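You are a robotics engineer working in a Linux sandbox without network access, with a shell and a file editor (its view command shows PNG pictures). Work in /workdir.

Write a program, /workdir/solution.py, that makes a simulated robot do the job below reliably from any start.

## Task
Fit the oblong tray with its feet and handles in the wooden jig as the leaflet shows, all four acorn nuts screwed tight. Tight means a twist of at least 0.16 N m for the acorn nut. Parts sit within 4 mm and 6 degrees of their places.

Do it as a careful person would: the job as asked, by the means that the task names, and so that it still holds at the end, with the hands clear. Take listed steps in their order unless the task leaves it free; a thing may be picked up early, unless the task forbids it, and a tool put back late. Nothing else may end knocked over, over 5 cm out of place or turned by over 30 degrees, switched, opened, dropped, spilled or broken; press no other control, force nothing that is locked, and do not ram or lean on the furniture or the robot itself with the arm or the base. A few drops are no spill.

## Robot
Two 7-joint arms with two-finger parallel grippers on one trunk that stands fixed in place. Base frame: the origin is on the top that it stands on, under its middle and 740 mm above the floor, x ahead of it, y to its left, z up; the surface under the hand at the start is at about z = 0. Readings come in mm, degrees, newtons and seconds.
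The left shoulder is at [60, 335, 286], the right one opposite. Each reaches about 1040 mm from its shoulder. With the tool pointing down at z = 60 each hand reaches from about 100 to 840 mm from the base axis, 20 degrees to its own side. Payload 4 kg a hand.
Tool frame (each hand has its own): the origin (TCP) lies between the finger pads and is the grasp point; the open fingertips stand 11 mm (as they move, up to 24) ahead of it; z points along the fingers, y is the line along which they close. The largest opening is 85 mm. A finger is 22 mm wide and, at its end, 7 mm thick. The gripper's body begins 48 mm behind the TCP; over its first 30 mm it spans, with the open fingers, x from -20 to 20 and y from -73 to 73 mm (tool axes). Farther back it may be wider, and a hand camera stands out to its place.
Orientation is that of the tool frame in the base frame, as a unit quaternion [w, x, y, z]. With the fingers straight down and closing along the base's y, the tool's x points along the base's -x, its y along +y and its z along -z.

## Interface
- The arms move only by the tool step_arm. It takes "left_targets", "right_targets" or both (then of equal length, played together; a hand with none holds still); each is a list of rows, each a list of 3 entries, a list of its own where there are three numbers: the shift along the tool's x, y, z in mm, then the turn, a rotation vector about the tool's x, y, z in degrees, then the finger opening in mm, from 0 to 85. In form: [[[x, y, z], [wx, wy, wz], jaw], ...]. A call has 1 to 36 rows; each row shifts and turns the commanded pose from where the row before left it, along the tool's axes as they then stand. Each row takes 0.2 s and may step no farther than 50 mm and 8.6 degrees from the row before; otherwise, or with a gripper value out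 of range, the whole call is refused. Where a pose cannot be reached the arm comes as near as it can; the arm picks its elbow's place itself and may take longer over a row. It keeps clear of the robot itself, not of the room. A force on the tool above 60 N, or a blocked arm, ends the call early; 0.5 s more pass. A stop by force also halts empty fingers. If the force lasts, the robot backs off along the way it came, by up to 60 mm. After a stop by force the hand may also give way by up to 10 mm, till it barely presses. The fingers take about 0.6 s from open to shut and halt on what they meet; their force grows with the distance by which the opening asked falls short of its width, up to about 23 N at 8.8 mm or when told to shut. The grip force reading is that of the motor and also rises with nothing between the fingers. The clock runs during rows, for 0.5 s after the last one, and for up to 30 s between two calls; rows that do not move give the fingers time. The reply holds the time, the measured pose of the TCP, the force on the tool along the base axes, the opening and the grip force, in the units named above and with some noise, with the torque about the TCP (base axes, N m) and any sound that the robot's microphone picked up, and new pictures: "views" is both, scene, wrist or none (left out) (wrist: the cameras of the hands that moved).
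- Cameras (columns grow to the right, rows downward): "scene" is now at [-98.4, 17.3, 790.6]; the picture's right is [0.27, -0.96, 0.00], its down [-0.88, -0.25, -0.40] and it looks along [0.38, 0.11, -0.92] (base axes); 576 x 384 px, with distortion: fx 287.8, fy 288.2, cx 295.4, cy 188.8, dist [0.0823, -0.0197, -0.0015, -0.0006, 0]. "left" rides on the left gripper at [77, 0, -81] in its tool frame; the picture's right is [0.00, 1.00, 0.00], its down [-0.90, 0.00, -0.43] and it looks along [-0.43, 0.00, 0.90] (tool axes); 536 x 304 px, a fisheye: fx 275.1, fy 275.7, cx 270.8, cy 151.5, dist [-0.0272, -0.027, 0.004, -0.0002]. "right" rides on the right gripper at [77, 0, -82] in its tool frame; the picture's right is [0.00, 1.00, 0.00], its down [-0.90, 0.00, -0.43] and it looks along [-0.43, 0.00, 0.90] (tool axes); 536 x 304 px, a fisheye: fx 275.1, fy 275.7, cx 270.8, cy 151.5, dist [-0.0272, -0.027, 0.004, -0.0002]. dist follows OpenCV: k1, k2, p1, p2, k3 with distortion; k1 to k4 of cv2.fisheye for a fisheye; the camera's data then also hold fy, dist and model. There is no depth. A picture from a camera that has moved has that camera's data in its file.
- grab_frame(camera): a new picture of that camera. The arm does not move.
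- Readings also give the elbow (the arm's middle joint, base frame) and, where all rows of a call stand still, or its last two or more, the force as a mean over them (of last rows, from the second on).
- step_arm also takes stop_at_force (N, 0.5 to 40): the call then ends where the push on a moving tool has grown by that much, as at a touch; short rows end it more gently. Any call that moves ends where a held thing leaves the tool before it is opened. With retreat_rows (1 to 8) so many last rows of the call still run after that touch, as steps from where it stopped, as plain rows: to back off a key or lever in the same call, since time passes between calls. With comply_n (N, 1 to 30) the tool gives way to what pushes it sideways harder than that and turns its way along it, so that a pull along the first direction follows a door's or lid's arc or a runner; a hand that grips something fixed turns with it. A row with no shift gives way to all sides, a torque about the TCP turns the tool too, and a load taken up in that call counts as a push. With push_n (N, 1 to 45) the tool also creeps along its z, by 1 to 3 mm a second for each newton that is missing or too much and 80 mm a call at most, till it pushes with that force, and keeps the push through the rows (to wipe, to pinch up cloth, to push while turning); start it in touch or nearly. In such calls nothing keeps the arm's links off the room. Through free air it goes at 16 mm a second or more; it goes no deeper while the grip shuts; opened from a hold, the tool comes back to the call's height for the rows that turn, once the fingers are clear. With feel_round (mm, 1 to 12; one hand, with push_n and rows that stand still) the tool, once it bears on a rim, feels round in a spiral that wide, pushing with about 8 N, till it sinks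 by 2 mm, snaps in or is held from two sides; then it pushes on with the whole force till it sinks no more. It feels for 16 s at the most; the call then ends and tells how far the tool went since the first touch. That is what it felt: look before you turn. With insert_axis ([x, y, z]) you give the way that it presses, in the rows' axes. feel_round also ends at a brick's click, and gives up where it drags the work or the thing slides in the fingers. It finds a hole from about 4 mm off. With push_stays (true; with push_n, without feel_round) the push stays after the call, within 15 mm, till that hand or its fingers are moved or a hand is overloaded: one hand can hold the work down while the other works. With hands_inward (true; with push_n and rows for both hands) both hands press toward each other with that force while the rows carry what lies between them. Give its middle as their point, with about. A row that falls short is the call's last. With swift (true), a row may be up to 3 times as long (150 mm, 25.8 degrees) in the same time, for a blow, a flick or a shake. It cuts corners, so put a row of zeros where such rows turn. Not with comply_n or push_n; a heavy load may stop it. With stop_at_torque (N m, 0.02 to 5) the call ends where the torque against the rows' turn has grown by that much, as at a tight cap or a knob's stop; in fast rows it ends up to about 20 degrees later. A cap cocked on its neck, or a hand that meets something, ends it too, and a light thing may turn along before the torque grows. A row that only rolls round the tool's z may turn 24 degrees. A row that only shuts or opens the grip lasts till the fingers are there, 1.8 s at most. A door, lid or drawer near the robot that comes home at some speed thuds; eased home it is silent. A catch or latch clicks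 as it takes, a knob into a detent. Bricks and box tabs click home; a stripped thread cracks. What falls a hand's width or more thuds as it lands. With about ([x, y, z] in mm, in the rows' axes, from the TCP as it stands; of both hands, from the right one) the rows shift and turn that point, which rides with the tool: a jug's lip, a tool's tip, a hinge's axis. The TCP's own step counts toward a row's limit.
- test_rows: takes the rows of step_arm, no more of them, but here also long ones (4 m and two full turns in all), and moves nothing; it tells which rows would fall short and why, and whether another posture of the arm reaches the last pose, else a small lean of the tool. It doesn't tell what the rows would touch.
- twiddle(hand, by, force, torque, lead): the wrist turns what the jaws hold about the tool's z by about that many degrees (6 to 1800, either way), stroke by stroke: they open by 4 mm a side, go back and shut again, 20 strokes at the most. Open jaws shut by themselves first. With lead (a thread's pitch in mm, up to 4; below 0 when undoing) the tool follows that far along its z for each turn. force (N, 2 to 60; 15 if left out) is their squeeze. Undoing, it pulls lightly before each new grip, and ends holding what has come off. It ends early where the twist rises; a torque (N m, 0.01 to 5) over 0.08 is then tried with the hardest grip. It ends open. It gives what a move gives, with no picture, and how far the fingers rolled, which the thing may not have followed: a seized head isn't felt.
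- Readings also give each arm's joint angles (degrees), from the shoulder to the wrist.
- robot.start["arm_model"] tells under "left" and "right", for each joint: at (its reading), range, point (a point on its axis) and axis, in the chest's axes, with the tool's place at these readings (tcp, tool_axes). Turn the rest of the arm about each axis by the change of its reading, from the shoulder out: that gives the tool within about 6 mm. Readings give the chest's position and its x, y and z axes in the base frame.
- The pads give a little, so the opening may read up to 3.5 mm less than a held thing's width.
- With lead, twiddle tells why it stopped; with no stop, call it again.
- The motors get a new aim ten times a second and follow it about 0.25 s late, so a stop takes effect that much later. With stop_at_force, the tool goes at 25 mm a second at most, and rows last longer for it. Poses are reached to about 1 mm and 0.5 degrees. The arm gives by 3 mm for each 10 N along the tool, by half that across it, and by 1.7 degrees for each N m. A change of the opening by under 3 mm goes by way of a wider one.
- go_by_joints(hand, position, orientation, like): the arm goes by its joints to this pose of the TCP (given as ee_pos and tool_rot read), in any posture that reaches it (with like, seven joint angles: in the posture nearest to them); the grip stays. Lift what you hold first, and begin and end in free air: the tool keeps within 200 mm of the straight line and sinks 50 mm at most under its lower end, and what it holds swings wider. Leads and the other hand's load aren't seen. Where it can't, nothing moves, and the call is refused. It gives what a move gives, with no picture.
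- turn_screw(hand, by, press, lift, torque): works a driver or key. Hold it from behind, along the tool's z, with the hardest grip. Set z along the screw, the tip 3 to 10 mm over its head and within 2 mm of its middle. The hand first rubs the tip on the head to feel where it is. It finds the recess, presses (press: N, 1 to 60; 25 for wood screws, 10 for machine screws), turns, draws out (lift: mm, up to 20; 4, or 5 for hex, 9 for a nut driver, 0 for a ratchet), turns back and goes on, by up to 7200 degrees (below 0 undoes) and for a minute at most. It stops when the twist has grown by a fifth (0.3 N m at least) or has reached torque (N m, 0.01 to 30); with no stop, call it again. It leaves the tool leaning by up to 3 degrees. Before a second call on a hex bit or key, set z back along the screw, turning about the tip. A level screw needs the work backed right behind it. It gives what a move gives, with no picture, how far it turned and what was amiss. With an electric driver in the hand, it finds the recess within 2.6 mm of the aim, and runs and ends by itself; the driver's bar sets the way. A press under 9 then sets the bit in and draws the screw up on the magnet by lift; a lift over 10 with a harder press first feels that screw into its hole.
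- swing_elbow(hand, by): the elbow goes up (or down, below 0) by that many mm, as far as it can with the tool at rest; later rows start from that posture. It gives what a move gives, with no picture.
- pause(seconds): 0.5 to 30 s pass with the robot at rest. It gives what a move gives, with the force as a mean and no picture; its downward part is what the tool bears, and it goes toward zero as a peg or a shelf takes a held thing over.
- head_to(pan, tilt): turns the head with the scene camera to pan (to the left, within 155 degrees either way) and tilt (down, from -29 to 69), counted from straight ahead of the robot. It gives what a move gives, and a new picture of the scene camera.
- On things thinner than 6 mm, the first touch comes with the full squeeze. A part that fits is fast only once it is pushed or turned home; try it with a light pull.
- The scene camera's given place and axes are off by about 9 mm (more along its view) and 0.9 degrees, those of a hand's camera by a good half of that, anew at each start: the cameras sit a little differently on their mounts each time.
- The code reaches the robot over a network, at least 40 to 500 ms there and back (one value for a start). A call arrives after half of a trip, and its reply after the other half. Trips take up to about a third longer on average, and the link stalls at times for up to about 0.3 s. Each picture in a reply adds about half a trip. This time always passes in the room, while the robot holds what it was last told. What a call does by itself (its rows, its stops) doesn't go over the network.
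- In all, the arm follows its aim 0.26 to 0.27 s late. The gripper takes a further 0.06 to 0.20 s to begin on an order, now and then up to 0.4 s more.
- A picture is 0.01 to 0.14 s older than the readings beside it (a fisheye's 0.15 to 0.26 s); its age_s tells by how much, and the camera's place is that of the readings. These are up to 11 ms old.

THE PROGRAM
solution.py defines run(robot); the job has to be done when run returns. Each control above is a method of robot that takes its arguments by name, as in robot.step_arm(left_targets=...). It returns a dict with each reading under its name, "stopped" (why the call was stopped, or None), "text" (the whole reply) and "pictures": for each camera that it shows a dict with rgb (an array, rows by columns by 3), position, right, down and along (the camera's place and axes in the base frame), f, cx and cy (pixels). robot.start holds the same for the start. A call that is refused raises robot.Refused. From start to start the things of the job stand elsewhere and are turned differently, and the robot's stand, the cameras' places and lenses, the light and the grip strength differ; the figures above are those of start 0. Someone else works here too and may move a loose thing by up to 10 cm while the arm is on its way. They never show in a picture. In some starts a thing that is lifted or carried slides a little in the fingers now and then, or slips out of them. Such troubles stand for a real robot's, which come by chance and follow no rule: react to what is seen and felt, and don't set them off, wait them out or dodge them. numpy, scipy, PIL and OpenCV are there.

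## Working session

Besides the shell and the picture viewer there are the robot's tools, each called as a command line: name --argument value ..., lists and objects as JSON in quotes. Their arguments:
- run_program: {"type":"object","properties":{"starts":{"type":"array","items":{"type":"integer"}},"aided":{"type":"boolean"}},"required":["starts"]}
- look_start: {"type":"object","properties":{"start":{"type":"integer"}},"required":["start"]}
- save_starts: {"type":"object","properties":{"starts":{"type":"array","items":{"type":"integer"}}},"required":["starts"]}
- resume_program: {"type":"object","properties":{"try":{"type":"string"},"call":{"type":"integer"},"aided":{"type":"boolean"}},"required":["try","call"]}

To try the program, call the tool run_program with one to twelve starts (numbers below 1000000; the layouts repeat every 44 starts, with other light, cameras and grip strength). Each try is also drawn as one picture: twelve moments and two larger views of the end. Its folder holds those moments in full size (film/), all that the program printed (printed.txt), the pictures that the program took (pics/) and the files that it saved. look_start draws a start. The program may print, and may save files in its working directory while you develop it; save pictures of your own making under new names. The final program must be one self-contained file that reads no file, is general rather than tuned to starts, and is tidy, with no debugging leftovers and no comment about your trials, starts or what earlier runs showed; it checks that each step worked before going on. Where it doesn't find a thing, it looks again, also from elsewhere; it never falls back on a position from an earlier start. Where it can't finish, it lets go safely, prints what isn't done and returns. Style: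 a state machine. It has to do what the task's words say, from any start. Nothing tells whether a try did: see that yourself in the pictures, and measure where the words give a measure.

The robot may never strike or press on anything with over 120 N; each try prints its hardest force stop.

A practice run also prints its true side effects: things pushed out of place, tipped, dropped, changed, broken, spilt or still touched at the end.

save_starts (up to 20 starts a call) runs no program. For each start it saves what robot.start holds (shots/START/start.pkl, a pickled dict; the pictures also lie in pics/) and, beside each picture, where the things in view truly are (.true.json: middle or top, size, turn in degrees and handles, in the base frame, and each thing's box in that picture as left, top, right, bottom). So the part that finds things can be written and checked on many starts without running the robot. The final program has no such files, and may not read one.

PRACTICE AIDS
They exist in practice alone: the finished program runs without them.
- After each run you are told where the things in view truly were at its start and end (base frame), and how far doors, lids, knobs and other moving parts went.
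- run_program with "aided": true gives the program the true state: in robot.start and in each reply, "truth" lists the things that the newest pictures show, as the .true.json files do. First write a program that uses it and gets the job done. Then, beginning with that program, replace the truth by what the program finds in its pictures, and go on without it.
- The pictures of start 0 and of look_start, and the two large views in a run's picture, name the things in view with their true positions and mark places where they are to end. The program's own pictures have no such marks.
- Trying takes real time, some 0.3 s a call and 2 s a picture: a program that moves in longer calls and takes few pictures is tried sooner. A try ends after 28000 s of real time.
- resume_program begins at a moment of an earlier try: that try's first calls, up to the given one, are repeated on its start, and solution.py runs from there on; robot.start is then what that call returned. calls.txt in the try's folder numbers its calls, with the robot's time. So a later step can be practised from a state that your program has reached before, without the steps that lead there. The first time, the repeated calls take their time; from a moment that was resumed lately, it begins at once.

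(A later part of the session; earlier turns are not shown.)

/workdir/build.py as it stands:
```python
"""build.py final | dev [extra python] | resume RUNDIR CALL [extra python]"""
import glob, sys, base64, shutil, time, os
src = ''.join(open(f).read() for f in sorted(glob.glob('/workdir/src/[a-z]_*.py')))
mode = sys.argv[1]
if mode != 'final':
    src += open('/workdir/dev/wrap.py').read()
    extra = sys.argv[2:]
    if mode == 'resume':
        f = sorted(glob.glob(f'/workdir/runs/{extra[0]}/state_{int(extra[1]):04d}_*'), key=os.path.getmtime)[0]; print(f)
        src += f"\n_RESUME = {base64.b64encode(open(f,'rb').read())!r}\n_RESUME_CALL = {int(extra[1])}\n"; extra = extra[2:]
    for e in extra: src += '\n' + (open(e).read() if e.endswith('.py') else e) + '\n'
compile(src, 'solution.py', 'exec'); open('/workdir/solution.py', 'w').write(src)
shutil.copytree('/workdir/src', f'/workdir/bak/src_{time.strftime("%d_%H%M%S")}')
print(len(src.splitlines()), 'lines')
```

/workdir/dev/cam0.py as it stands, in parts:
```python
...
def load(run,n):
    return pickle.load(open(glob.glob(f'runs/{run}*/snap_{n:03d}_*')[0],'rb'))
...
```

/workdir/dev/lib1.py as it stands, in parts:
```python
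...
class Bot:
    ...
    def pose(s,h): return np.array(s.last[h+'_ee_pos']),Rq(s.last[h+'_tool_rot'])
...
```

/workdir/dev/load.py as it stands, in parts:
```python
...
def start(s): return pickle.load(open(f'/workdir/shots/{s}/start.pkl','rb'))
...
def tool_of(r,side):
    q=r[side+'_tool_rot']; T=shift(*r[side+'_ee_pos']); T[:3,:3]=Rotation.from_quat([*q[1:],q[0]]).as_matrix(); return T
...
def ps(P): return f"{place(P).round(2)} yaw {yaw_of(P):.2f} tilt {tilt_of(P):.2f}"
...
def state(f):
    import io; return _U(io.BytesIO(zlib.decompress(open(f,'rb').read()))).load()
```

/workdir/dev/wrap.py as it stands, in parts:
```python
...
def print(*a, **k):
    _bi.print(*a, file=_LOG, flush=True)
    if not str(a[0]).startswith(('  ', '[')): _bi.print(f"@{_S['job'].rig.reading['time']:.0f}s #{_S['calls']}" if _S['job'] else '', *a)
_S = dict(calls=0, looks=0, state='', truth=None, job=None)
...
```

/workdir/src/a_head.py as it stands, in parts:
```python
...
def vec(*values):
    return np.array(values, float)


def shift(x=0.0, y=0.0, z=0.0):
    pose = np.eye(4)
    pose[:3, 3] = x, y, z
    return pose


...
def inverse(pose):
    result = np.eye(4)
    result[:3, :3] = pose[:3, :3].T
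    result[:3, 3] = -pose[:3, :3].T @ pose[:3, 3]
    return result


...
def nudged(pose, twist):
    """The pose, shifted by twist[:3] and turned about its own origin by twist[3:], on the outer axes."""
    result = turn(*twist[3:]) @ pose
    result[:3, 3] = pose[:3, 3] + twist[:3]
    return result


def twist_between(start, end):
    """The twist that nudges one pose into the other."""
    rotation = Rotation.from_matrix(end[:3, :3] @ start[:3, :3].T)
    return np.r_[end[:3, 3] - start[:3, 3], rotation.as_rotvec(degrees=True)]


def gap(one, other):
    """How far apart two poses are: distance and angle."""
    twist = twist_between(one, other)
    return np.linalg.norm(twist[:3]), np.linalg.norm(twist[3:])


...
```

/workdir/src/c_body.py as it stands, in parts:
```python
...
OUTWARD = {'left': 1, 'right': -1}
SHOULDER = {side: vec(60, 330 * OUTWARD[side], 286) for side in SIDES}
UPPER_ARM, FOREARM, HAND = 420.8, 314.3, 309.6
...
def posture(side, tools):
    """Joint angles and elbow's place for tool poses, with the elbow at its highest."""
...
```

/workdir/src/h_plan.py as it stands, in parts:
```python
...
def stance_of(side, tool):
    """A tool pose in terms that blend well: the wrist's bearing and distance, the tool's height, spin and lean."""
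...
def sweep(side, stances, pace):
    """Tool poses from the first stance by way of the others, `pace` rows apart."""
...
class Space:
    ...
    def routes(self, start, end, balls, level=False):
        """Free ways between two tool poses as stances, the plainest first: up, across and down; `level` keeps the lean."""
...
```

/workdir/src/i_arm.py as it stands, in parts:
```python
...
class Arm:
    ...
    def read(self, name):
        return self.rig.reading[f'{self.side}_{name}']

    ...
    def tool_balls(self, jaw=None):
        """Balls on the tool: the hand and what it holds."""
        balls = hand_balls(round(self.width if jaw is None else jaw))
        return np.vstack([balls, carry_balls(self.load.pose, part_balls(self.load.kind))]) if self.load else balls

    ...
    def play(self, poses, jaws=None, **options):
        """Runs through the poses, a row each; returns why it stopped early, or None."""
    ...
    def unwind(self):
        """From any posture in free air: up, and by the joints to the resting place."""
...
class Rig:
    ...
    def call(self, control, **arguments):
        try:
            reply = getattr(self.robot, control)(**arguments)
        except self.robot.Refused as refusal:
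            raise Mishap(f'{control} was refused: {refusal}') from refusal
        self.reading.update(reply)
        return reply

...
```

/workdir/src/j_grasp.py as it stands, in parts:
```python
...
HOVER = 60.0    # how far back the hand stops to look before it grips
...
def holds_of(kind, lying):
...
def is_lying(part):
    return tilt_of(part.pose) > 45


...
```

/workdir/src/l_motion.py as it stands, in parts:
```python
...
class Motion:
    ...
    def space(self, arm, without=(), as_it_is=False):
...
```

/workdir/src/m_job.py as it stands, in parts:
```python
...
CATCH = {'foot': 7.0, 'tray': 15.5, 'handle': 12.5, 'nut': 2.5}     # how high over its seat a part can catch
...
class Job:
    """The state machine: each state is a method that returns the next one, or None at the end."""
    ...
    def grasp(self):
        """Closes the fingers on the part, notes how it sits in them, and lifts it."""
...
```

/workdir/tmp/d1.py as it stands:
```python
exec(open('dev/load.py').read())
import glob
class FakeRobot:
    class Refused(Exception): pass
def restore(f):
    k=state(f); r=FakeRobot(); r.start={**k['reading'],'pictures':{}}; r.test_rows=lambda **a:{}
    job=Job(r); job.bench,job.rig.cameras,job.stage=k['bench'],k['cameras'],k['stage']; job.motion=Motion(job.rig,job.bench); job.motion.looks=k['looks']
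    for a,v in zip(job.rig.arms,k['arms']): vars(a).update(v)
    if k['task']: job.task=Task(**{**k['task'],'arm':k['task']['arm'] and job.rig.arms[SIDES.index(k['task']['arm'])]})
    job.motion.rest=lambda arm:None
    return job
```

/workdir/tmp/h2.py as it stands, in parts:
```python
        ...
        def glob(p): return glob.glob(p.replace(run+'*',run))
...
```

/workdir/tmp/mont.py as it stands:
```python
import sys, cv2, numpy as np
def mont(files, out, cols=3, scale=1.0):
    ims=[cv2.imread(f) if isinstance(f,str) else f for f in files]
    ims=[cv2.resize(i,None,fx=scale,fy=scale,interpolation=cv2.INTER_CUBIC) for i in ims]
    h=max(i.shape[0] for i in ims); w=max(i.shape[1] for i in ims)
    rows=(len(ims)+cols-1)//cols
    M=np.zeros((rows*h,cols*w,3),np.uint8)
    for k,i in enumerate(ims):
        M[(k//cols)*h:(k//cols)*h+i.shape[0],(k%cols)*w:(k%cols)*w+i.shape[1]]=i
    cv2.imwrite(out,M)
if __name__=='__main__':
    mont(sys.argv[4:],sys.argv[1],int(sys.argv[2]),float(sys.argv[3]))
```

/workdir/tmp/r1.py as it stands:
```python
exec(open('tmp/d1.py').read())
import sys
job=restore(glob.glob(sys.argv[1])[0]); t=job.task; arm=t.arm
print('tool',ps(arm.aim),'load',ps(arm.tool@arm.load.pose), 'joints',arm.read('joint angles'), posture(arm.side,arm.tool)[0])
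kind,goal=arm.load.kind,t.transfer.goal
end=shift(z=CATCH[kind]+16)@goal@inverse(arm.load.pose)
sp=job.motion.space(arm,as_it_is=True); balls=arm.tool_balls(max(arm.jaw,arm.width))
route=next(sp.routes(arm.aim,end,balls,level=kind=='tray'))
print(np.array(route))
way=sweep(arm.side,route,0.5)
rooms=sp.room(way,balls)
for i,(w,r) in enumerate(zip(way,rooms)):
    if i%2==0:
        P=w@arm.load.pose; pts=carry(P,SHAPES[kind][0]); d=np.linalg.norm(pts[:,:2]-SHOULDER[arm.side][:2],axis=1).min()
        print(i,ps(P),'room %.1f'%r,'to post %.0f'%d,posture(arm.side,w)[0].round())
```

View /workdir/tmp/m.png

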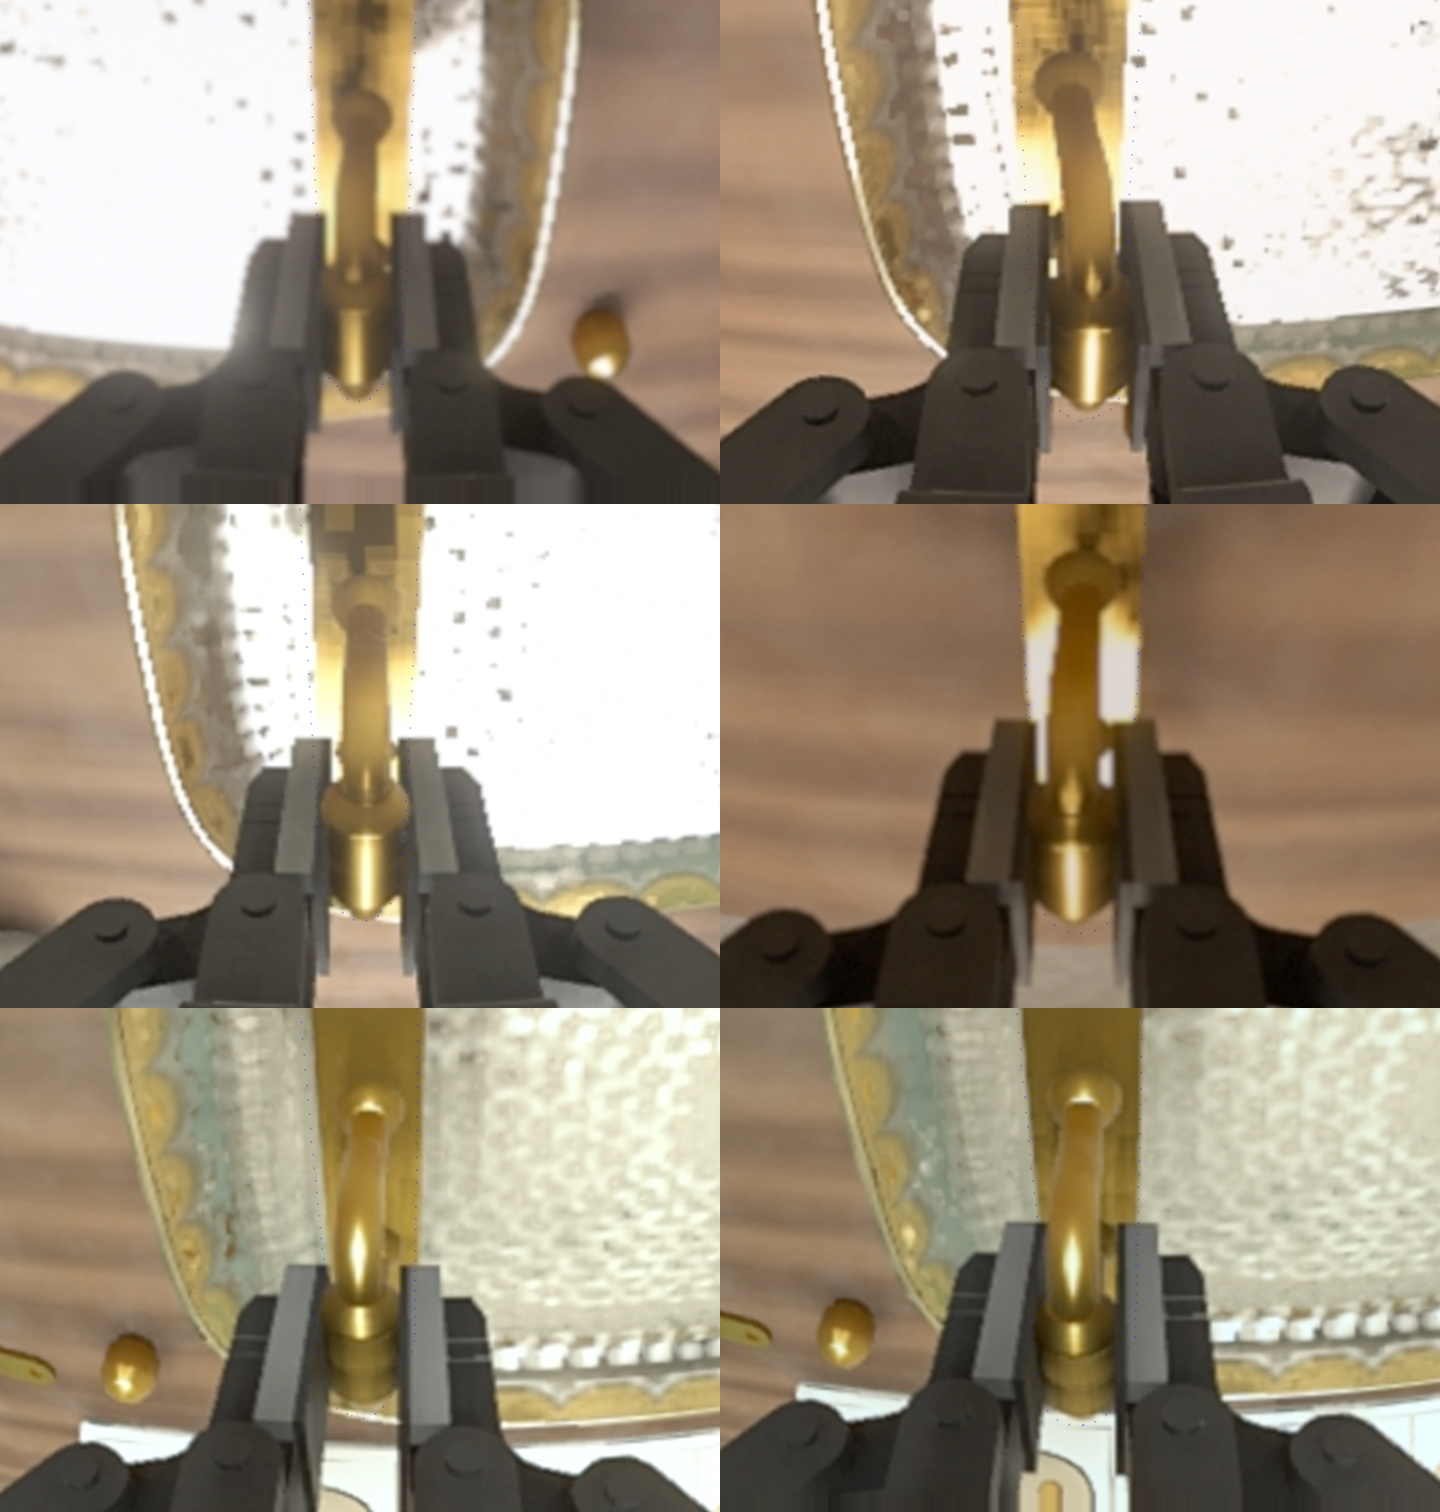

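```bash
cd /workdir && python3 tmp/r1.py 'runs/027_start7/state_0401_carry*' | cut -c1-150; cat > tmp/r2.py <<'E'
exec(open('tmp/d1.py').read())
import sys
job=restore(glob.glob(sys.argv[1])[0]); 
for arm in job.rig.arms: print(arm.side,ps(arm.tool),arm.read('joint angles'),arm.read('elbow'),*posture(arm.side,arm.tool))
print('wall',ps(job.bench.wall),'leaflet',ps(job.bench.leaflet))
E
python3 tmp/r2.py 'runs/027_start7/state_0401_*'; python3 tmp/r2.py 'runs/027_start7/state_0403_*'; ls runs/027_start7/film
```

```text
tool [864.85  71.06  36.55] yaw -53.61 tilt 142.39 load [934.66 141.71  -1.45] yaw 137.62 tilt 0.71 joints [36.5, 81.3, 36.2, 25.6, -29.0, 41.9, -73.6
[[ 29.89 716.39  36.55 258.33 -33.19  17.7 ]
 [ 29.89 716.39  97.75 258.33 -33.19  17.7 ]
 [ 12.1  439.47 102.9  198.07 -32.8   17.72]
 [ 12.1  439.47 102.9  198.07 -32.8   17.72]]
0 [937.34 143.42   8.83] yaw 137.61 tilt 0.39 room 8.8 to post 877 [ 30.  79.   0.  26.  16.  39. -87.]
2 [937.34 143.42  49.64] yaw 137.61 tilt 0.39 room 49.6 to post 877 [ 30.  76.   0.  26.  15.  43. -86.]
4 [918.88 132.04  70.4 ] yaw 141.04 tilt 0.35 room 70.4 to post 851 [ 28.  69.   0.  38.  12.  37. -81.]
6 [878.72 111.14  71.09] yaw 147.59 tilt 0.29 room 37.0 to post 798 [ 26.  62.   0.  55.   3.  26. -67.]
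8 [835.46  92.37  71.74] yaw 153.73 tilt 0.24 room 11.5 to post 744 [ 23.  56.   0.  68. -12.  19. -46.]
10 [790.26  75.38  72.34] yaw 159.51 tilt 0.19 room 12.3 to post 691 [ 21.  52.   0.  78. -33.  16. -19.]
12 [743.75  59.79  72.92] yaw 164.98 tilt 0.14 room 14.7 to post 639 [ 18.  48.   0.  86. -53.  17.   8.]
14 [696.41  45.34  73.47] yaw 170.19 tilt 0.09 room 13.9 to post 588 [ 16.  45.   0.  94. -67.  19.  29.]
16 [648.53  31.8   73.99] yaw 175.19 tilt 0.04 room 14.0 to post 538 [ 14.  42.   0. 101. -76.  22.  44.]
18 [600.3  19.   74.5] yaw -179.99 tilt 0.00 room 14.6 to post 489 [ 12.  39.   0. 107. -80.  25.  55.]
left [339.7 257.1 449.7] yaw 0.11 tilt 179.59 [12.9, -3.0, -1.6, 83.2, 0.2, 99.5, -14.5] [37.8, 338.9, 707.7] [ 14.94  -3.03   0.    83.3    0.31  99.45 -15.  ] [ 38.53 335.73 706.21]
right [862.6  69.7  28.2] yaw -53.28 tilt 143.36 [36.5, 81.3, 36.2, 25.6, -29.0, 41.9, -73.6] [399.6, -85.5, 345.8] [ 29.95  80.21   0.    24.71  15.6   40.73 -86.93] [ 419.31 -122.99  357.54]
wall [ 561.36 -420.68    0.  ] yaw -179.99 tilt 0.00 leaflet [ 561.35 -308.68    0.  ] yaw 176.82 tilt 0.00
left [339.7 257.  449.6] yaw 0.11 tilt 179.59 [12.9, -3.0, -1.6, 83.2, 0.2, 99.5, -14.5] [37.8, 338.9, 707.7] [ 14.96  -3.03   0.    83.32   0.31  99.43 -15.02] [ 38.54 335.73 706.21]
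right [593.9 -77.8 108.3] yaw -10.02 tilt 142.82 [-8.2, 43.5, -32.0, 106.5, -29.4, 7.6, 12.8] [344.0, -379.6, 591.9] [ 13.    38.52   0.   107.36 -79.37  24.39  54.28] [ 315.38 -271.06  615.21]
wall [ 561.36 -420.68    0.  ] yaw -179.99 tilt 0.00 leaflet [ 561.35 -308.68    0.  ] yaw 176.82 tilt 0.00
00_0s.png
01_46s.png
02_82s.png
03_147s.png
04_232s.png
05_323s.png
06_500s.png
07_651s.png
08_806s.png
09_1000s.png
10_1183s.png
11_1469s.png
```

```bash
cd /workdir && cat > tmp/k1.py <<'E'
exec(open('tmp/d1.py').read())
import os
data=[]
for D in sorted(glob.glob('runs/027_start*')+glob.glob('runs/026_start*')):
    S=sorted(glob.glob(D+'/state_*'),key=lambda f:(int(f.split('_')[-2] if f.split('_')[-2].isdigit() else os.path.basename(f)[6:10]),os.path.getmtime(f)))
    calls={int(l.split()[0]):l.split()[-1] for l in open(D+'/calls.txt') if l.split() and l.split()[0].isdigit()}
    for a,b in zip(S,S[1:]):
        na,nb=(int(os.path.basename(f)[6:10]) for f in (a,b)); name=os.path.basename(a)[11:-4]
        if name not in('carry','approach'): continue
        C=[calls[i] for i in range(na+1,nb+1)]
        if 'swing_elbow' in C or C.count('test_rows')!=1: continue
        job=restore(a); t=job.task; arm=t.arm
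        try:
            if name=='carry':
                kind=arm.load.kind; end=shift(z=CATCH[kind]+16 if t.slot else 25)@t.transfer.goal@inverse(arm.load.pose); jaw=arm.jaw
            else:
                end=t.part.pose@t.transfer.grasp@shift(z=-HOVER); jaw=holds_of(t.part.kind,is_lying(t.part)).opening
            tray=name=='carry' and kind=='tray'
            route=next(job.motion.space(arm,as_it_is=True).routes(arm.aim,end,arm.tool_balls(max(jaw,arm.width)),level=tray))
        except Exception as e: continue
        way=np.array([arm.aim,*sweep(arm.side,route,0.5 if tray else 1)[1:-1],end])
        r=state(b)['reading']
        if gap(tool_of(r,arm.side),end)[0]>5: continue
        data.append(dict(side=arm.side,q0=vec(*arm.read('joint angles')),way=way,q1=vec(*r[arm.side+'_joint angles']),e1=vec(*r[arm.side+'_elbow']),f=a))
pickle.dump(data,open('tmp/k1.pkl','wb')); print(len(data))
for d in data[::6]: print(d['side'],len(d['way']),d['q0'],d['q1'])
m=start(0)['arm_model']; print(m['right'])
E
time python3 tmp/k1.py
```

```text
428
right 5 [  65.6   43.8   21.1   73.4  -15.8   65.6 -122.3] [  80.2   36.9   20.    99.8  -16.4   46.1 -130.4]
left 8 [ 20.4  10.5  34.  120.6  -7.4  50.9  17.6] [ 56.8  47.2  41.2 106.5  -7.1  59.5 -39.4]
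left 15 [ 18.5  28.7  -9.  109.   -0.5  51.4 -26.3] [ 52.   58.6  -8.   54.7   3.1  70.  -56.6]
left 22 [ 82.4  65.   15.8  43.4 -15.   73.  -69.9] [ 63.2  37.5  21.3  91.7 -16.1  53.8 -36.4]
right 11 [ 32.   62.2   8.9  45.1   0.6  67.4 -59.4] [ 52.7  31.8   4.1 108.6  -2.9  40.  -73.8]
right 7 [  61.6   49.    16.9   78.7  -15.8   54.8 -129.4] [  58.9   41.4   17.1   92.3   -2.5   51.3 -108.6]
right 10 [ 32.9  62.4 -10.6  30.7  21.6  82.5 110.8] [ 17.3  33.1 -28.2 110.   10.8  47.9 128.9]
left 11 [39.9 44.9 12.3 80.4 -4.1 64.1 32.4] [ 58.7  45.5  11.6  89.2 -11.8  41.9   3.4]
left 6 [55.6 53.7  9.8 63.7 -9.  73.3 -0.7] [56.  53.5  7.  63.7 -4.2 72.9 11.1]
left 10 [38.2 44.7  9.6 79.9 -2.1 64.3 29.8] [47.9 45.7 -3.2 87.2 -3.3 42.3 41.4]
left 15 [29.8 37.9  9.1 98.8 -8.9 53.8 -5.3] [ 54.2  50.3 -13.5  74.7   4.8  37.3  18.8]
left 17 [  51.4   70.7   28.4   36.1  -45.5   66.7 -119.2] [ 26.7  34.4   6.4  99.7 -11.1  65.6 -14.7]
right 7 [  66.3   40.2   16.3   78.9  -11.7   62.6 -124. ] [  55.5   36.4   25.   103.9   -8.9   48.8 -121.3]
right 6 [ 49.   46.2 -13.8  70.7  11.1  64.3 -63. ] [ 62.8  42.8 -13.7  87.7  12.1  50.6 -81.7]
right 13 [  5.5  -2.6  -6.8  83.   -0.7  99.4 -12.4] [ 13.3  27.5 -10.6 120.6  32.   46.3  38.1]
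left 13 [ 79.7  38.1   8.8 112.2 -20.3  39.  -29. ] [ 69.6  34.5  24.3 104.6 -31.1  49.8 -57.7]
left 6 [ 39.7  47.5  15.5  78.4 -24.1  60.4 -60.5] [ 38.2  49.5  11.8  73.  -19.   65.2 -47.3]
left 11 [ 57.3  32.8   5.8 104.7 -18.2  45.3 -69.6] [ 50.7  48.3  17.5  83.5  -9.5  49.7 -78.3]
left 10 [ 44.8  57.9   2.   63.5 -13.2  61.  -73.9] [ 52.4  33.1  -1.3 104.3 -13.   44.3 -74.4]
left 10 [ 43.7  57.8  -0.7  64.1 -10.5  60.1 -74.5] [ 50.8  33.2  -3.8 104.  -11.1  44.4 -76.2]
left 10 [ 41.6  59.3  -5.8  60.8  -5.   63.8 -66.4] [ 48.1  33.2  -6.8 103.9  -9.   44.5 -76.9]
right 4 [ 78.3  26.6 -11.2 104.1   5.9  49.9 -62. ] [ 62.8  30.2 -15.1 114.8   1.4  43.5 -42.9]
left 14 [  14.4   61.5   34.6   34.   -41.4   84.2 -115.3] [ -2.6  51.6   1.5  79.8 -47.7  38.4   0.4]
right 14 [ 41.2  63.  -12.9  52.6  12.6  65.6 115.2] [29.5 64.9 -3.9 34.7  3.4 80.4 73.2]
right 14 [ 24.5  -2.9   8.8  83.    0.5 100.1 -15.6] [ 66.8  30.1 -16.8 113.8  13.5  38.  -32.3]
right 36 [  56.9   36.3   18.3  116.8   -4.6   34.3 -123.5] [  1.3  49.6 -58.2 112.3  43.3  47.6  68.4]
left 4 [ -3.7  41.6   7.5 107.2 -16.9  65.7 -82.3] [ -3.6  41.1   7.7 108.  -17.   65.4 -82. ]
left 9 [ 24.3  21.1 -27.2 104.2  11.5  57.4 123.9] [ 66.6  42.3 -13.9  90.3  24.9  51.3  72.9]
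left 12 [ 41.5  54.4  19.6  74.3 -31.4  56.6 -74.6] [ 36.4  24.9  14.5 122.  -21.5  42.  -36.2]
right 9 [ 31.3  67.7  -8.6  33.2  11.9  70.1 -20. ] [ 55.7  40.1   3.3  91.2   9.4  44.9 -71. ]
right 7 [ 47.6  52.1 -14.   72.   12.9  57.4  28.1] [ 37.   61.2 -14.7  47.8  13.4  72.3  44.9]
left 12 [ 34.4  -2.9  19.4  82.5   0.6 100.6 -14.8] [ 25.8  42.8  16.6  88.7 -15.1  60.7  -3.1]
right 7 [  60.5   30.3   20.6   98.4  -12.7   53.6 -120.3] [  49.1   62.4   13.9   42.5  -12.5   76.2 -107.9]
right 7 [ 25.5  44.5   4.8  92.9  -4.7  42.9 -47.8] [ 35.2  49.8   6.   75.2  -5.5  55.2 -58.6]
left 11 [ 32.1  31.7 -15.5  84.6   9.   64.7  70.4] [ 7.4 60.1 -2.6 45.8 -5.5 67.3 47.3]
right 2 [21.9 48.6 -9.9 71.9 -2.4 60.5 94.1] [ 21.4  48.3 -10.3  72.7  -2.7  59.8  94.5]
right 37 [  28.9   62.8   11.4   52.6  -18.6   58.1 -138.5] [ 39.8  47.5 -37.1  85.4  38.1  66.1  31.5]
right 11 [  36.4   65.3   20.9   38.5  -19.3   78.4 -127.5] [  66.6   29.6   24.2  116.9   -6.6   43.  -128.3]
left 7 [ 56.   43.   10.4  98.6 -10.8  39.3 -97.6] [  64.6   44.3   12.    92.1  -12.    44.6 -108.3]
right 19 [ 60.4  35.7  -3.4 123.6 -13.6  38.5 -19.1] [ 20.2  60.3  19.8  49.1 -36.2  81.8 -60.5]
left 16 [ 33.8  -3.4  18.6  83.8   1.   99.7 -14.9] [ 72.7  42.2   0.9  87.  -12.3  54.4 -66.6]
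left 23 [  89.2   36.5   14.9   97.3  -31.2   26.2 -143.5] [ 70.1  58.9  -3.3  53.6 -18.7  66.6 -86.9]
left 4 [  71.3   53.4   -3.7   54.    -9.8   69.9 -100.4] [ 67.8  60.6  -9.4  51.1 -12.8  68.2 -88.8]
left 19 [ 30.2  33.2  -3.6 109.4   8.1  46.6  19.9] [ 76.   60.3   7.7  47.4   0.7  66.1 -47.4]
right 13 [ 67.4  46.6  -6.4  90.2   6.5  43.3 -76.3] [ 32.5  47.6  -6.4  85.1   6.1  47.5 -42. ]
right 17 [ 22.   32.8   5.  124.4  29.8  33.7  42.2] [ 40.7  34.6   6.5  99.4 -16.6  64.1 -25.2]
right 4 [  46.2   31.4   13.4   95.8   -8.9   53.8 -124.6] [  63.6   33.7   13.8  105.7   -1.1   48.9 -134.6]
right 12 [ 24.   32.9 -13.2  96.8   9.1  51.1  19.2] [ 28.8  31.7   4.5 105.9 -12.3  50.3 -38.7]
left 12 [  32.5   58.    16.2   46.   -23.5   73.8 -108.1] [  82.8   29.9   19.3  110.9   -1.9   46.6 -123.6]
right 8 [51.9 59.  -6.  61.6 15.6 65.4 54.2] [43.2 43.2 -7.9 83.4 17.7 58.5 60.3]
right 10 [ 66.4  37.2  -3.3 111.    3.2  31.8  96.4] [ 37.5  44.3  -8.   89.2   7.3  47.1 131.6]
right 4 [ 30.   58.   18.   57.5 -16.4  66.3 -14.9] [ 30.1  58.2  17.5  57.4 -16.   66.2 -14.9]
right 11 [ 55.2  55.3  14.9  68.6 -14.4  57.7 -38.9] [ 29.   57.8  15.2  57.8 -14.1  65.6 -15. ]
right 22 [ 23.   48.7 -11.2  85.3  -0.4  41.6  59.7] [ 72.2  57.1   7.9  59.3  -3.8  54.5 -22.1]
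right 13 [ 69.7  45.1   5.6  92.6  -5.9  42.6 -59.8] [ 37.   49.7   5.   78.9  -5.   51.6 -30.3]
left 2 [  2.8  24.8  -1.7 115.7  -0.1  49.1  -4.5] [  2.1  24.6  -1.9 116.2  -0.5  48.7  -3.6]
left 16 [ 37.9  63.   -1.6  51.8  -7.9  69.4 -62.6] [ -1.   30.8  -0.5 108.5  -6.2  49.  -27.3]
right 16 [  47.7   45.6   19.3   93.8   -5.6   45.2 -102.8] [ 32.2  70.1  -3.6  30.7   6.8  70.  -20.1]
right 7 [ 50.9  18.1 -18.6 119.3   8.   43.9 -14.4] [ 26.8  37.4 -10.6  98.5  11.2  54.9   9.9]
right 6 [59.9 46.6  8.1 84.9 -8.2 48.7 -4.2] [60.  46.4  8.3 85.1 -8.4 48.6 -4.1]
right 19 [ 38.   -3.4  22.7  83.2   1.2 100.1 -15.1] [ 40.9  70.4  33.3  45.2 -30.   33.6 -66.6]
left 6 [ 20.9  37.5   3.5  98.5  -5.9  53.7 -11.4] [ 11.6  29.8   3.9 115.2  -3.4  45.4  -0.6]
right 5 [ 58.9  56.7  15.1  56.6 -13.7  68.4  53.5] [ 58.3  56.3  12.6  57.3 -11.1  67.2  62.6]
left 16 [ -0.8  36.6   2.9 113.2 -11.8  39.3 -21.6] [  36.3   67.3   31.5   40.   -36.6   70.1 -134.6]
right 15 [ 24.6  51.7  10.8  73.1 -10.3  55.8  25. ] [61.8 53.7 10.8 65.6 -9.8 61.3 -5.3]
left 6 [  2.3  33.9  -5.  111.7  -7.8  41.1 -45.5] [  2.   34.4  -6.1 111.1  -6.7  41.1 -46.6]
left 13 [ 30.7  45.4 -16.6  73.8  13.1  62.5  47. ] [11.8 43.7 -8.6 85.8 17.8 56.7 54. ]
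right 15 [ 15.8  38.8  15.4 108.3 -16.7  35.2 -68.7] [  67.8   43.    16.    92.5  -15.    46.6 -119.5]
left 11 [ 74.3  52.4  -7.5  75.4   8.   53.  113.9] [ 47.4  49.   -3.5  77.2   3.8  54.  128.4]
left 9 [ 21.9  48.1   0.4  96.7  14.6  67.1 -71.4] [ 21.   48.    0.7  96.2  13.2  66.5 -74.3]
left 8 [ 39.4  20.9  -1.1 119.1   1.   39.9 -41.9] [ 59.8  38.5  -6.3  97.   -6.9  48.5 -62.1]
right 8 [ 58.3  21.6  23.6 119.6 -13.1  41.1 -40. ] [ 19.   23.5  20.7 130.9 -14.2  38.2   8. ]
{'at': [-43.09, 38.63, -85.6, 92.0, 38.65, 85.64, 135.25], 'range': [[-175.0, 175.0], [-126.0, 126.0], [-175.0, 175.0], [2.0, 145.0], [-175.0, 175.0], [-117.0, 117.0], [-175.0, 175.0]], 'point': [[60.0, -330.0, -128.3], [56.3, -333.9, 0.0], [147.9, -428.3, 164.4], [240.5, -514.3, 332.7], [384.9, -364.3, 321.0], [459.8, -289.8, 313.0], [459.9, -289.7, 145.6]], 'axis': [[0.0, 0.0, 1.0], [0.6831, 0.7303, 0.0], [-0.4559, 0.4265, -0.7812], [-0.5164, 0.5881, 0.6225], [-0.7086, -0.7016, 0.0752], [-0.7037, 0.7105, -0.0005], [-0.001, -0.0003, 1.0]], 'slides': [False, False, False, False, False, False, False], 'tcp': [460.0, -289.6, 3.5], 'tool_axes': [[-1.0, 0.0005, -0.001], [0.0005, 1.0, 0.0003], [0.001, 0.0003, -1.0]]}
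real	0m12.559s
user	0m11.891s
sys	0m0.730s
```

```bash
cd /workdir && cat > tmp/k2.py <<'E'
exec(open('dev/load.py').read())
from scipy.optimize import least_squares
data=pickle.load(open('tmp/k1.pkl','rb'))
def rot(ax,a):
    c,s=np.cos(a),np.sin(a)
    return np.array([[c,-s,0],[s,c,0],[0,0,1]]) if ax==2 else np.array([[c,0,s],[0,1,0],[-s,0,c]])
def fk(side,q):
    s=OUTWARD[side]; q=np.radians(q); R=np.eye(3); p=SHOULDER[side].copy(); A=[];P=[]
    for k,(ax,sg,off,L) in enumerate(((2,-s,0,0),(1,1,0,0),(2,-s,0,UPPER_ARM),(1,1,0,0),(2,s,0,FOREARM),(1,1,0,0),(2,s,np.pi,HAND))):
        A.append(sg*R[:,ax]); P.append(p.copy()); R=R@rot(ax,sg*(q[k]-off)); p=p+L*R[:,2]
    T=np.eye(4); T[:3,:3]=R; T[:3,3]=p; A=np.array(A); P=np.array(P)
    return T,np.r_[np.cross(A,p-P).T*np.pi/180,A.T],P[3]
if __name__=='__main__':
  for d in data[:6]:
    T,J,e=fk(d['side'],d['q1']); print(d['side'],gap(T,d['way'][-1]),e-d['e1'])
E
python3 tmp/k2.py
```

```text
right (np.float64(333.642046797609), np.float64(39.826856691589505)) [-6.2  -3.53  4.61]
right (np.float64(324.35675550341097), np.float64(35.24269400323079)) [-9.36 -1.16  4.02]
right (np.float64(340.6973647065058), np.float64(45.357304770164674)) [-5.5  -0.56  3.18]
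right (np.float64(317.2275754030464), np.float64(45.66882784147951)) [-1.73  1.63  4.12]
right (np.float64(109.35738435711313), np.float64(12.154702974185476)) [ 0.35  6.43 -0.13]
right (np.float64(125.07983621183772), np.float64(14.072204686056027)) [-2.09  4.62 -0.57]
```

```bash
cd /workdir && sed -i 's/(2,-s,0,UPPER_ARM)/(2,s,0,UPPER_ARM)/' tmp/k2.py && python3 tmp/k2.py
```

```text
right (np.float64(5.732259763811059), np.float64(0.18304547638638735)) [-6.2  -3.53  4.61]
right (np.float64(6.113885688672086), np.float64(0.4559772768801284)) [-9.36 -1.16  4.02]
right (np.float64(4.4355086343123284), np.float64(0.2975853974816284)) [-5.5  -0.56  3.18]
right (np.float64(3.639475798991266), np.float64(0.27480312604539436)) [-1.73  1.63  4.12]
right (np.float64(2.8172128241858125), np.float64(0.4726785058664413)) [ 0.35  6.43 -0.13]
right (np.float64(1.7139570397043828), np.float64(0.2683908844402036)) [-2.09  4.62 -0.57]
```

```bash
cd /workdir && cat > tmp/k3.py <<'E'
__name__='x'
exec(open('tmp/k2.py').read())
for d in data:
    W=d['way']; T0=fk(d['side'],d['q0'])[0]
    pts=[T0]
    for a,b in zip(W,W[1:]): pts+= [nudged(a,twist_between(a,b)*s) for s in (0.5,1)]
    d['pts']=pts
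def sim(d,p,full=False):
    w=np.exp(p[:7]); k=p[7:14]; q00=p[14:21]*10; q=d['q0'].copy(); side=d['side']
    for T in d['pts'][1:]:
        F,J,_=fk(side,q); e=twist_between(F,T)
        Jw=J*w; Ji=(w[:,None]*Jw.T)@np.linalg.inv(Jw@Jw.T+1e-4*np.eye(6))
        dq=Ji@e; 
        g=-k*0.01*(q-q00)
        q=q+dq+g-Ji@(J@g)
    return q
def res(p,D): return np.array([ (sim(d,p)-d['q1'])[2] for d in D])
p0=np.zeros(21)
print('stay',np.percentile(np.abs([d['q1'][2]-d['q0'][2] for d in data]),[50,90,99]),'zero',np.percentile(np.abs([d['q1'][2] for d in data]),[50,90,99]))
print('minnorm',np.percentile(np.abs(res(p0,data)),[50,90,99]))
for k in (0.3,1,3):
    p=p0.copy(); p[7:14]=k; p[14:21]=[0,0,0,0,0,0,0]; print('pull',k,np.percentile(np.abs(res(p,data)),[50,90,99]))
D=data[::3]
p0[14:21]=[3,4,0,8,0,6,0]
r=least_squares(lambda p:np.r_[res(p,D),(p-p0)*0.5],p0,loss='soft_l1',max_nfev=12)
print(r.x.reshape(3,7)); e=res(r.x,data); print(np.percentile(np.abs(e),[50,90,99]))
for i in np.argsort(-np.abs(e))[:10]: d=data[i]; print(d['f'],len(d['way']),d['q0'],d['q1'],sim(d,r.x).round())
E
time python3 tmp/k3.py
```

```text
stay [ 5.2  22.4  51.35] zero [10.5  27.33 55.11]
minnorm [0.44 1.49 8.02]
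pull 0.3 [0.66 2.79 8.15]
pull 1 [ 1.63  6.94 15.15]
pull 3 [ 4.02 14.06 27.5 ]
[[-0.03  0.14 -0.06 -0.   -0.01 -0.03 -0.03]
 [-0.06 -0.87  0.01 -0.    0.2  -0.26  0.07]
 [ 2.6   3.99  0.04  8.    0.65  6.    0.09]]
[0.42 1.48 8.21]
runs/026_start4/state_0491_approach.pkl 19 [  3.1  67.3 -63.1  52.5  56.1  84.5  49.2] [ 44.6  51.5 -21.8  72.5  10.3  53.5  53.8] [ 27.  66. -68.  74.  56.  69.  26.]
runs/027_start8/state_0315_approach.pkl 10 [  14.7   69.7   39.5   22.7  -57.7   80.  -119.3] [  7.7  56.8   0.6  72.7 -54.   34.6 -28.9] [ 17.  58.  19.  72. -70.  44. -23.]
runs/026_start4/state_0503_carry.pkl 10 [ 46.2  54.5 -19.9  75.6  10.6  46.2  49.6] [ 26.8  41.3 -14.7  88.6  -0.5  49.9  83.2] [ 21.  42. -25.  89.   9.  50.  75.]
runs/026_start2/state_0284_carry.pkl 17 [  51.4   70.7   28.4   36.1  -45.5   66.7 -119.2] [ 26.7  34.4   6.4  99.7 -11.1  65.6 -14.7] [ 33.  35.  15. 100. -16.  66. -10.]
runs/027_start7/state_0123_approach.pkl 7 [ 25.2  38.7   1.8  82.6 -10.3  64.8 -50.9] [  76.7   37.5   29.1  102.3  -11.3   49.3 -111. ] [  71.   37.   20.  101.   -4.   49. -118.]
runs/027_start8/state_0153_carry.pkl 16 [ -0.8  36.6   2.9 113.2 -11.8  39.3 -21.6] [  36.3   67.3   31.5   40.   -36.6   70.1 -134.6] [  34.   68.   25.   39.  -30.   69. -137.]
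runs/026_start1/state_0448_approach.pkl 14 [ 83.   -8.7  58.3  84.4   7.5 100.2 -23.5] [ 21.7  68.2  46.2  40.5 -41.7  92.3   2.9] [ 23.  70.  52.  40. -47.  93.   5.]
runs/027_start0/state_0209_approach.pkl 11 [   9.    -1.8   26.4  132.4    1.1   49.5 -133.6] [-39.5  39.1  38.1 125.8 -48.8  63.9 -88.9] [-42.  40.  34. 125. -48.  62. -91.]
runs/027_start3/state_0537_approach.pkl 18 [ -8.9  -2.2 -21.1  82.1  -0.9 100.1 -12.3] [ 58.3  54.1 -24.6  67.6  11.2  62.  -91.8] [ 56.  54. -28.  68.  14.  63. -94.]
runs/027_start4/state_0261_carry.pkl 16 [ -1.7  57.4  -1.7  74.4 -44.2  35.8  -3.3] [  3.9  43.2 -10.2  94.4 -38.9  42.8  17.9] [  2.  43. -13.  94. -36.  42.  15.]
real	3m40.168s
user	3m39.480s
sys	0m0.101s
```

```bash
cd /workdir && cat > tmp/x1.py <<'E'
def run(robot):
    job=_S['job']=Job(robot); rig=job.rig
    for arm in rig.arms: arm.unwind()
    arm=rig.arms[0]
    def off(): 
        b=posture(arm.side,arm.tool)[1]; return np.linalg.norm(b-arm.read('elbow')).round(), round(b[2]-arm.read('elbow')[2],1), arm.read('joint angles')
    for st in ([62,326,150,323,-33,0],[-20,500,150,200,0,0],[-10,650,150,180,0,0]):
        way=sweep('left',[stance_of('left',arm.aim),vec(*st)],1)[1:]
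        print('play',arm.play(list(way)),off())
        for by in (-40,None,None,150,150,-60,150):
            r=rig.call('swing_elbow',hand='left',by=float(off()[1]) if by is None else by)
            print('swing',by,off(),r['time'],gap(arm.aim,arm.tool),r['text'][:160].replace('\n',' | '))
E
python3 build.py dev tmp/x1.py
```

```text
2124 lines
```

run_program --starts '[0]' --aided true

```text
start 0: the program ran to its end; ended at 69 s after 28 calls; force stops 0; side effects: footed tray leaflet is still touched; picture: runs/028_start0/film.png
truly, at the start (base frame, mm): tray foot middle [242.0, 104.0, 24.0], turned -92.0 degrees; tray foot middle [261.0, 17.0, 24.0], turned 95.0 degrees; tray foot middle [348.0, -113.0, 24.0], turned -56.0 degrees; tray foot middle [526.0, -305.0, 24.0], turned 172.0 degrees; oblong tray middle [326.0, 377.0, 12.0], turned 25.0 degrees; tray handle middle [105.0, -205.0, 25.0], turned -114.0 degrees; tray handle middle [208.0, -333.0, 25.0], turned 89.0 degrees; acorn nut middle [520.0, -188.0, 15.0], turned -7.0 degrees; acorn nut middle [257.0, -146.0, 15.0], turned 94.0 degrees; acorn nut middle [532.0, -20.0, 15.0], turned -94.0 degrees; acorn nut middle [516.0, -109.0, 15.0], turned -133.0 degrees; leaflet middle [717.0, 136.0, 133.0], turned -88.0 degrees
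truly, at the end (base frame, mm): tray foot middle [242.0, 104.0, 24.0], turned -92.0 degrees; tray foot middle [261.0, 17.0, 24.0], turned 95.0 degrees; tray foot middle [348.0, -113.0, 24.0], turned -56.0 degrees; tray foot middle [526.0, -305.0, 24.0], turned 172.0 degrees; oblong tray middle [326.0, 377.0, 12.0], turned 25.0 degrees; tray handle middle [105.0, -205.0, 25.0], turned -114.0 degrees; tray handle middle [208.0, -333.0, 25.0], turned 89.0 degrees; acorn nut middle [520.0, -188.0, 15.0], turned -7.0 degrees; acorn nut middle [257.0, -146.0, 15.0], turned 94.0 degrees; acorn nut middle [532.0, -20.0, 15.0], turned -94.0 degrees; acorn nut middle [516.0, -109.0, 15.0], turned -133.0 degrees; leaflet middle [741.0, 141.0, 141.0], turned -90.0 degrees
 #21 play None (np.float64(44.0), np.float64(3.5), [3.4, 55.3, -18.2, 48.5, 15.1, 77.7, -7.4])
@59s #22 swing -40 (np.float64(117.0), np.float64(43.7), [-5.7, 61.8, -50.4, 47.7, 43.0, 84.1, -19.5]) 59.4 (np.float64(0.7348469228349503), np.float64(2.945370959647954e-16)) time: 59.4 | left_ee_pos: [698.4, 216.2, 153.5] | left_tool_rot: [0.001, 0.996, -0.085, 0.002] | left_force: [-1.3, 0.2, 2.9] | left_wrist_torque: [0.0, -0.35, 0.0] | lef
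@62s #23 swing None (np.float64(40.0), np.float64(4.6), [4.5, 55.1, -15.3, 48.5, 12.7, 77.5, -6.4]) 61.5 (np.float64(0.7141428428542802), np.float64(0.11463457416745183)) time: 61.5 | left_ee_pos: [697.8, 216.0, 153.2] | left_tool_rot: [0.002, 0.996, -0.085, 0.002] | left_force: [-1.2, 0.2, 0.9] | left_wrist_torque: [-0.03, -0.22, 0.01] | 
@62s #24 swing None (np.float64(40.0), np.float64(4.6), [4.5, 55.1, -15.4, 48.5, 12.7, 77.5, -6.4]) 62.5 (np.float64(0.6164414002968995), np.float64(2.945370959647954e-16)) time: 62.5 | left_ee_pos: [697.8, 216.1, 153.2] | left_tool_rot: [0.001, 0.996, -0.085, 0.002] | left_force: [-0.9, -0.3, 1.3] | left_wrist_torque: [0.0, -0.24, 0.03] | l
@64s #25 swing 150 (np.float64(40.0), np.float64(4.6), [4.5, 55.1, -15.4, 48.5, 12.7, 77.5, -6.4]) 63.5 (np.float64(0.6164414002968995), np.float64(2.945370959647954e-16)) time: 63.5 | left_ee_pos: [697.8, 216.1, 153.2] | left_tool_rot: [0.001, 0.996, -0.085, 0.002] | left_force: [-0.9, -0.6, 1.5] | left_wrist_torque: [0.0, -0.19, 0.02] | l
@64s #26 swing 150 (np.float64(40.0), np.float64(4.6), [4.5, 55.1, -15.4, 48.5, 12.7, 77.5, -6.4]) 64.5 (np.float64(0.6164414002968995), np.float64(2.945370959647954e-16)) time: 64.5 | left_ee_pos: [697.8, 216.1, 153.2] | left_tool_rot: [0.001, 0.996, -0.085, 0.002] | left_force: [-1.2, -0.3, 0.6] | left_wrist_torque: [0.03, -0.24, 0.03] | 
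@67s #27 swing -60 (np.float64(142.0), np.float64(64.0), [-7.8, 65.0, -61.5, 47.6, 52.8, 87.7, -23.0]) 67.0 (np.float64(0.489897948556631), np.float64(2.945370959647954e-16)) time: 67.0 | left_ee_pos: [698.1, 216.3, 153.5] | left_tool_rot: [0.001, 0.996, -0.085, 0.002] | left_force: [-1.8, -0.1, 1.8] | left_wrist_torque: [-0.01, -0.31, 0.0] | 
@69s #28 swing 150 (np.float64(47.0), np.float64(6.0), [3.4, 55.5, -18.5, 48.4, 15.4, 77.9, -7.6]) 69.3 (np.float64(0.616441400296881), np.float64(0.11463474624881868)) time: 69.3 | left_ee_pos: [697.7, 216.2, 153.0] | left_tool_rot: [0.001, 0.996, -0.085, 0.001] | left_force: [-1.6, 0.4, 1.1] | left_wrist_torque: [0.01, -0.18, 0.01] | l
```

```bash
cd /workdir && cut -c1-150 runs/028_start0/log.txt | sed 's/np.float64//g'
```

```text
play None ((77.0), (6.3), [-34.3, 24.3, 36.2, 126.7, -39.9, 66.3, -106.7])
      swing {'hand': 'left', 'by': -40} now off 176.0
swing -40 ((176.0), (46.7), [-15.2, 34.2, 66.2, 127.4, -47.0, 79.3, -92.8]) 27.7 ((0.5999999999999943), (0.269
      swing {'hand': 'left', 'by': 46.7} now off 50.0
swing None ((50.0), (3.2), [-42.5, 22.8, 25.3, 126.3, -37.4, 63.4, -110.7]) 30.0 ((0.8366600265340348), (0.280
      swing {'hand': 'left', 'by': 3.2} now off 50.0
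swing None ((50.0), (3.2), [-42.4, 22.8, 25.4, 126.3, -37.4, 63.5, -110.7]) 30.9 ((0.6480740698407668), (0.280
      #9 swing_elbow {'left hand out of reach, approached as far as the arm can': 'row 1'}
      swing {'hand': 'left', 'by': 150} now off 50.0
swing 150 ((50.0), (3.2), [-42.4, 22.8, 25.4, 126.3, -37.4, 63.5, -110.7]) 31.9 ((0.6480740698407668), (0.2804
      #10 swing_elbow {'left hand out of reach, approached as far as the arm can': 'row 1'}
      swing {'hand': 'left', 'by': 150} now off 50.0
swing 150 ((50.0), (3.2), [-42.4, 22.8, 25.4, 126.3, -37.4, 63.5, -110.7]) 32.9 ((0.6480740698407668), (0.2804
      swing {'hand': 'left', 'by': -60} now off 206.0
swing -60 ((206.0), (65.8), [-12.8, 38.3, 72.1, 127.2, -48.6, 83.9, -88.9]) 35.4 ((0.7211102550927568), (0.197
      #12 swing_elbow {'left hand out of reach, approached as far as the arm can': 'row 1'}
      swing {'hand': 'left', 'by': 150} now off 79.0
swing 150 ((79.0), (10.3), [-33.8, 24.5, 37.1, 126.6, -40.2, 66.8, -106.2]) 37.5 ((0.7681145747868431), (0.197
play None ((42.0), (4.1), [11.2, 35.2, -13.6, 89.0, 9.3, 56.7, -27.1])
      swing {'hand': 'left', 'by': -40} now off 146.0
swing -40 ((146.0), (40.1), [-7.8, 43.6, -48.2, 88.1, 34.8, 63.9, -47.8]) 46.0 ((0.37416573867744124), (0.1620
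      swing {'hand': 'left', 'by': 40.1} now off 48.0
swing None ((48.0), (3.0), [9.8, 35.4, -15.8, 88.9, 10.7, 56.9, -28.4]) 48.0 ((0.7071067811865395), (0.1620552
      swing {'hand': 'left', 'by': 3.0} now off 48.0
swing None ((48.0), (3.0), [9.8, 35.4, -15.8, 88.9, 10.7, 56.9, -28.4]) 49.0 ((0.4242640687119111), (0.1620552
      #17 swing_elbow {'left hand out of reach, approached as far as the arm can': 'row 1'}
      swing {'hand': 'left', 'by': 150} now off 48.0
swing 150 ((48.0), (3.0), [9.8, 35.4, -15.8, 88.9, 10.7, 56.9, -28.4]) 50.0 ((0.4242640687119111), (0.16205524
      #18 swing_elbow {'left hand out of reach, approached as far as the arm can': 'row 1'}
      swing {'hand': 'left', 'by': 150} now off 48.0
swing 150 ((48.0), (3.0), [9.8, 35.4, -15.8, 88.9, 10.8, 56.9, -28.4]) 51.0 ((0.4242640687119111), (0.16205524
      swing {'hand': 'left', 'by': -60} now off 182.0
swing -60 ((182.0), (62.0), [-11.9, 47.9, -58.1, 87.9, 42.7, 68.1, -53.7]) 53.4 ((0.5916079783099952), (0.1620
      #20 swing_elbow {'left hand out of reach, approached as far as the arm can': 'row 1'}
      swing {'hand': 'left', 'by': 150} now off 55.0
swing 150 ((55.0), (7.8), [8.1, 35.9, -18.7, 88.7, 12.8, 57.4, -30.1]) 55.6 ((0.8544003745317411), (0.25623139
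play None ((44.0), (3.5), [3.4, 55.3, -18.2, 48.5, 15.1, 77.7, -7.4])
      swing {'hand': 'left', 'by': -40} now off 117.0
swing -40 ((117.0), (43.7), [-5.7, 61.8, -50.4, 47.7, 43.0, 84.1, -19.5]) 59.4 ((0.7348469228349503), (2.94537
      swing {'hand': 'left', 'by': 43.7} now off 40.0
swing None ((40.0), (4.6), [4.5, 55.1, -15.3, 48.5, 12.7, 77.5, -6.4]) 61.5 ((0.7141428428542802), (0.11463457
      swing {'hand': 'left', 'by': 4.6} now off 40.0
swing None ((40.0), (4.6), [4.5, 55.1, -15.4, 48.5, 12.7, 77.5, -6.4]) 62.5 ((0.6164414002968995), (2.94537095
      #25 swing_elbow {'left hand out of reach, approached as far as the arm can': 'row 1'}
      swing {'hand': 'left', 'by': 150} now off 40.0
swing 150 ((40.0), (4.6), [4.5, 55.1, -15.4, 48.5, 12.7, 77.5, -6.4]) 63.5 ((0.6164414002968995), (2.945370959
      #26 swing_elbow {'left hand out of reach, approached as far as the arm can': 'row 1'}
      swing {'hand': 'left', 'by': 150} now off 40.0
swing 150 ((40.0), (4.6), [4.5, 55.1, -15.4, 48.5, 12.7, 77.5, -6.4]) 64.5 ((0.6164414002968995), (2.945370959
      swing {'hand': 'left', 'by': -60} now off 142.0
swing -60 ((142.0), (64.0), [-7.8, 65.0, -61.5, 47.6, 52.8, 87.7, -23.0]) 67.0 ((0.489897948556631), (2.945370
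      #28 swing_elbow {'left hand out of reach, approached as far as the arm can': 'row 1'}
      swing {'hand': 'left', 'by': 150} now off 47.0
swing 150 ((47.0), (6.0), [3.4, 55.5, -18.5, 48.4, 15.4, 77.9, -7.6]) 69.3 ((0.616441400296881), (0.1146347462
```

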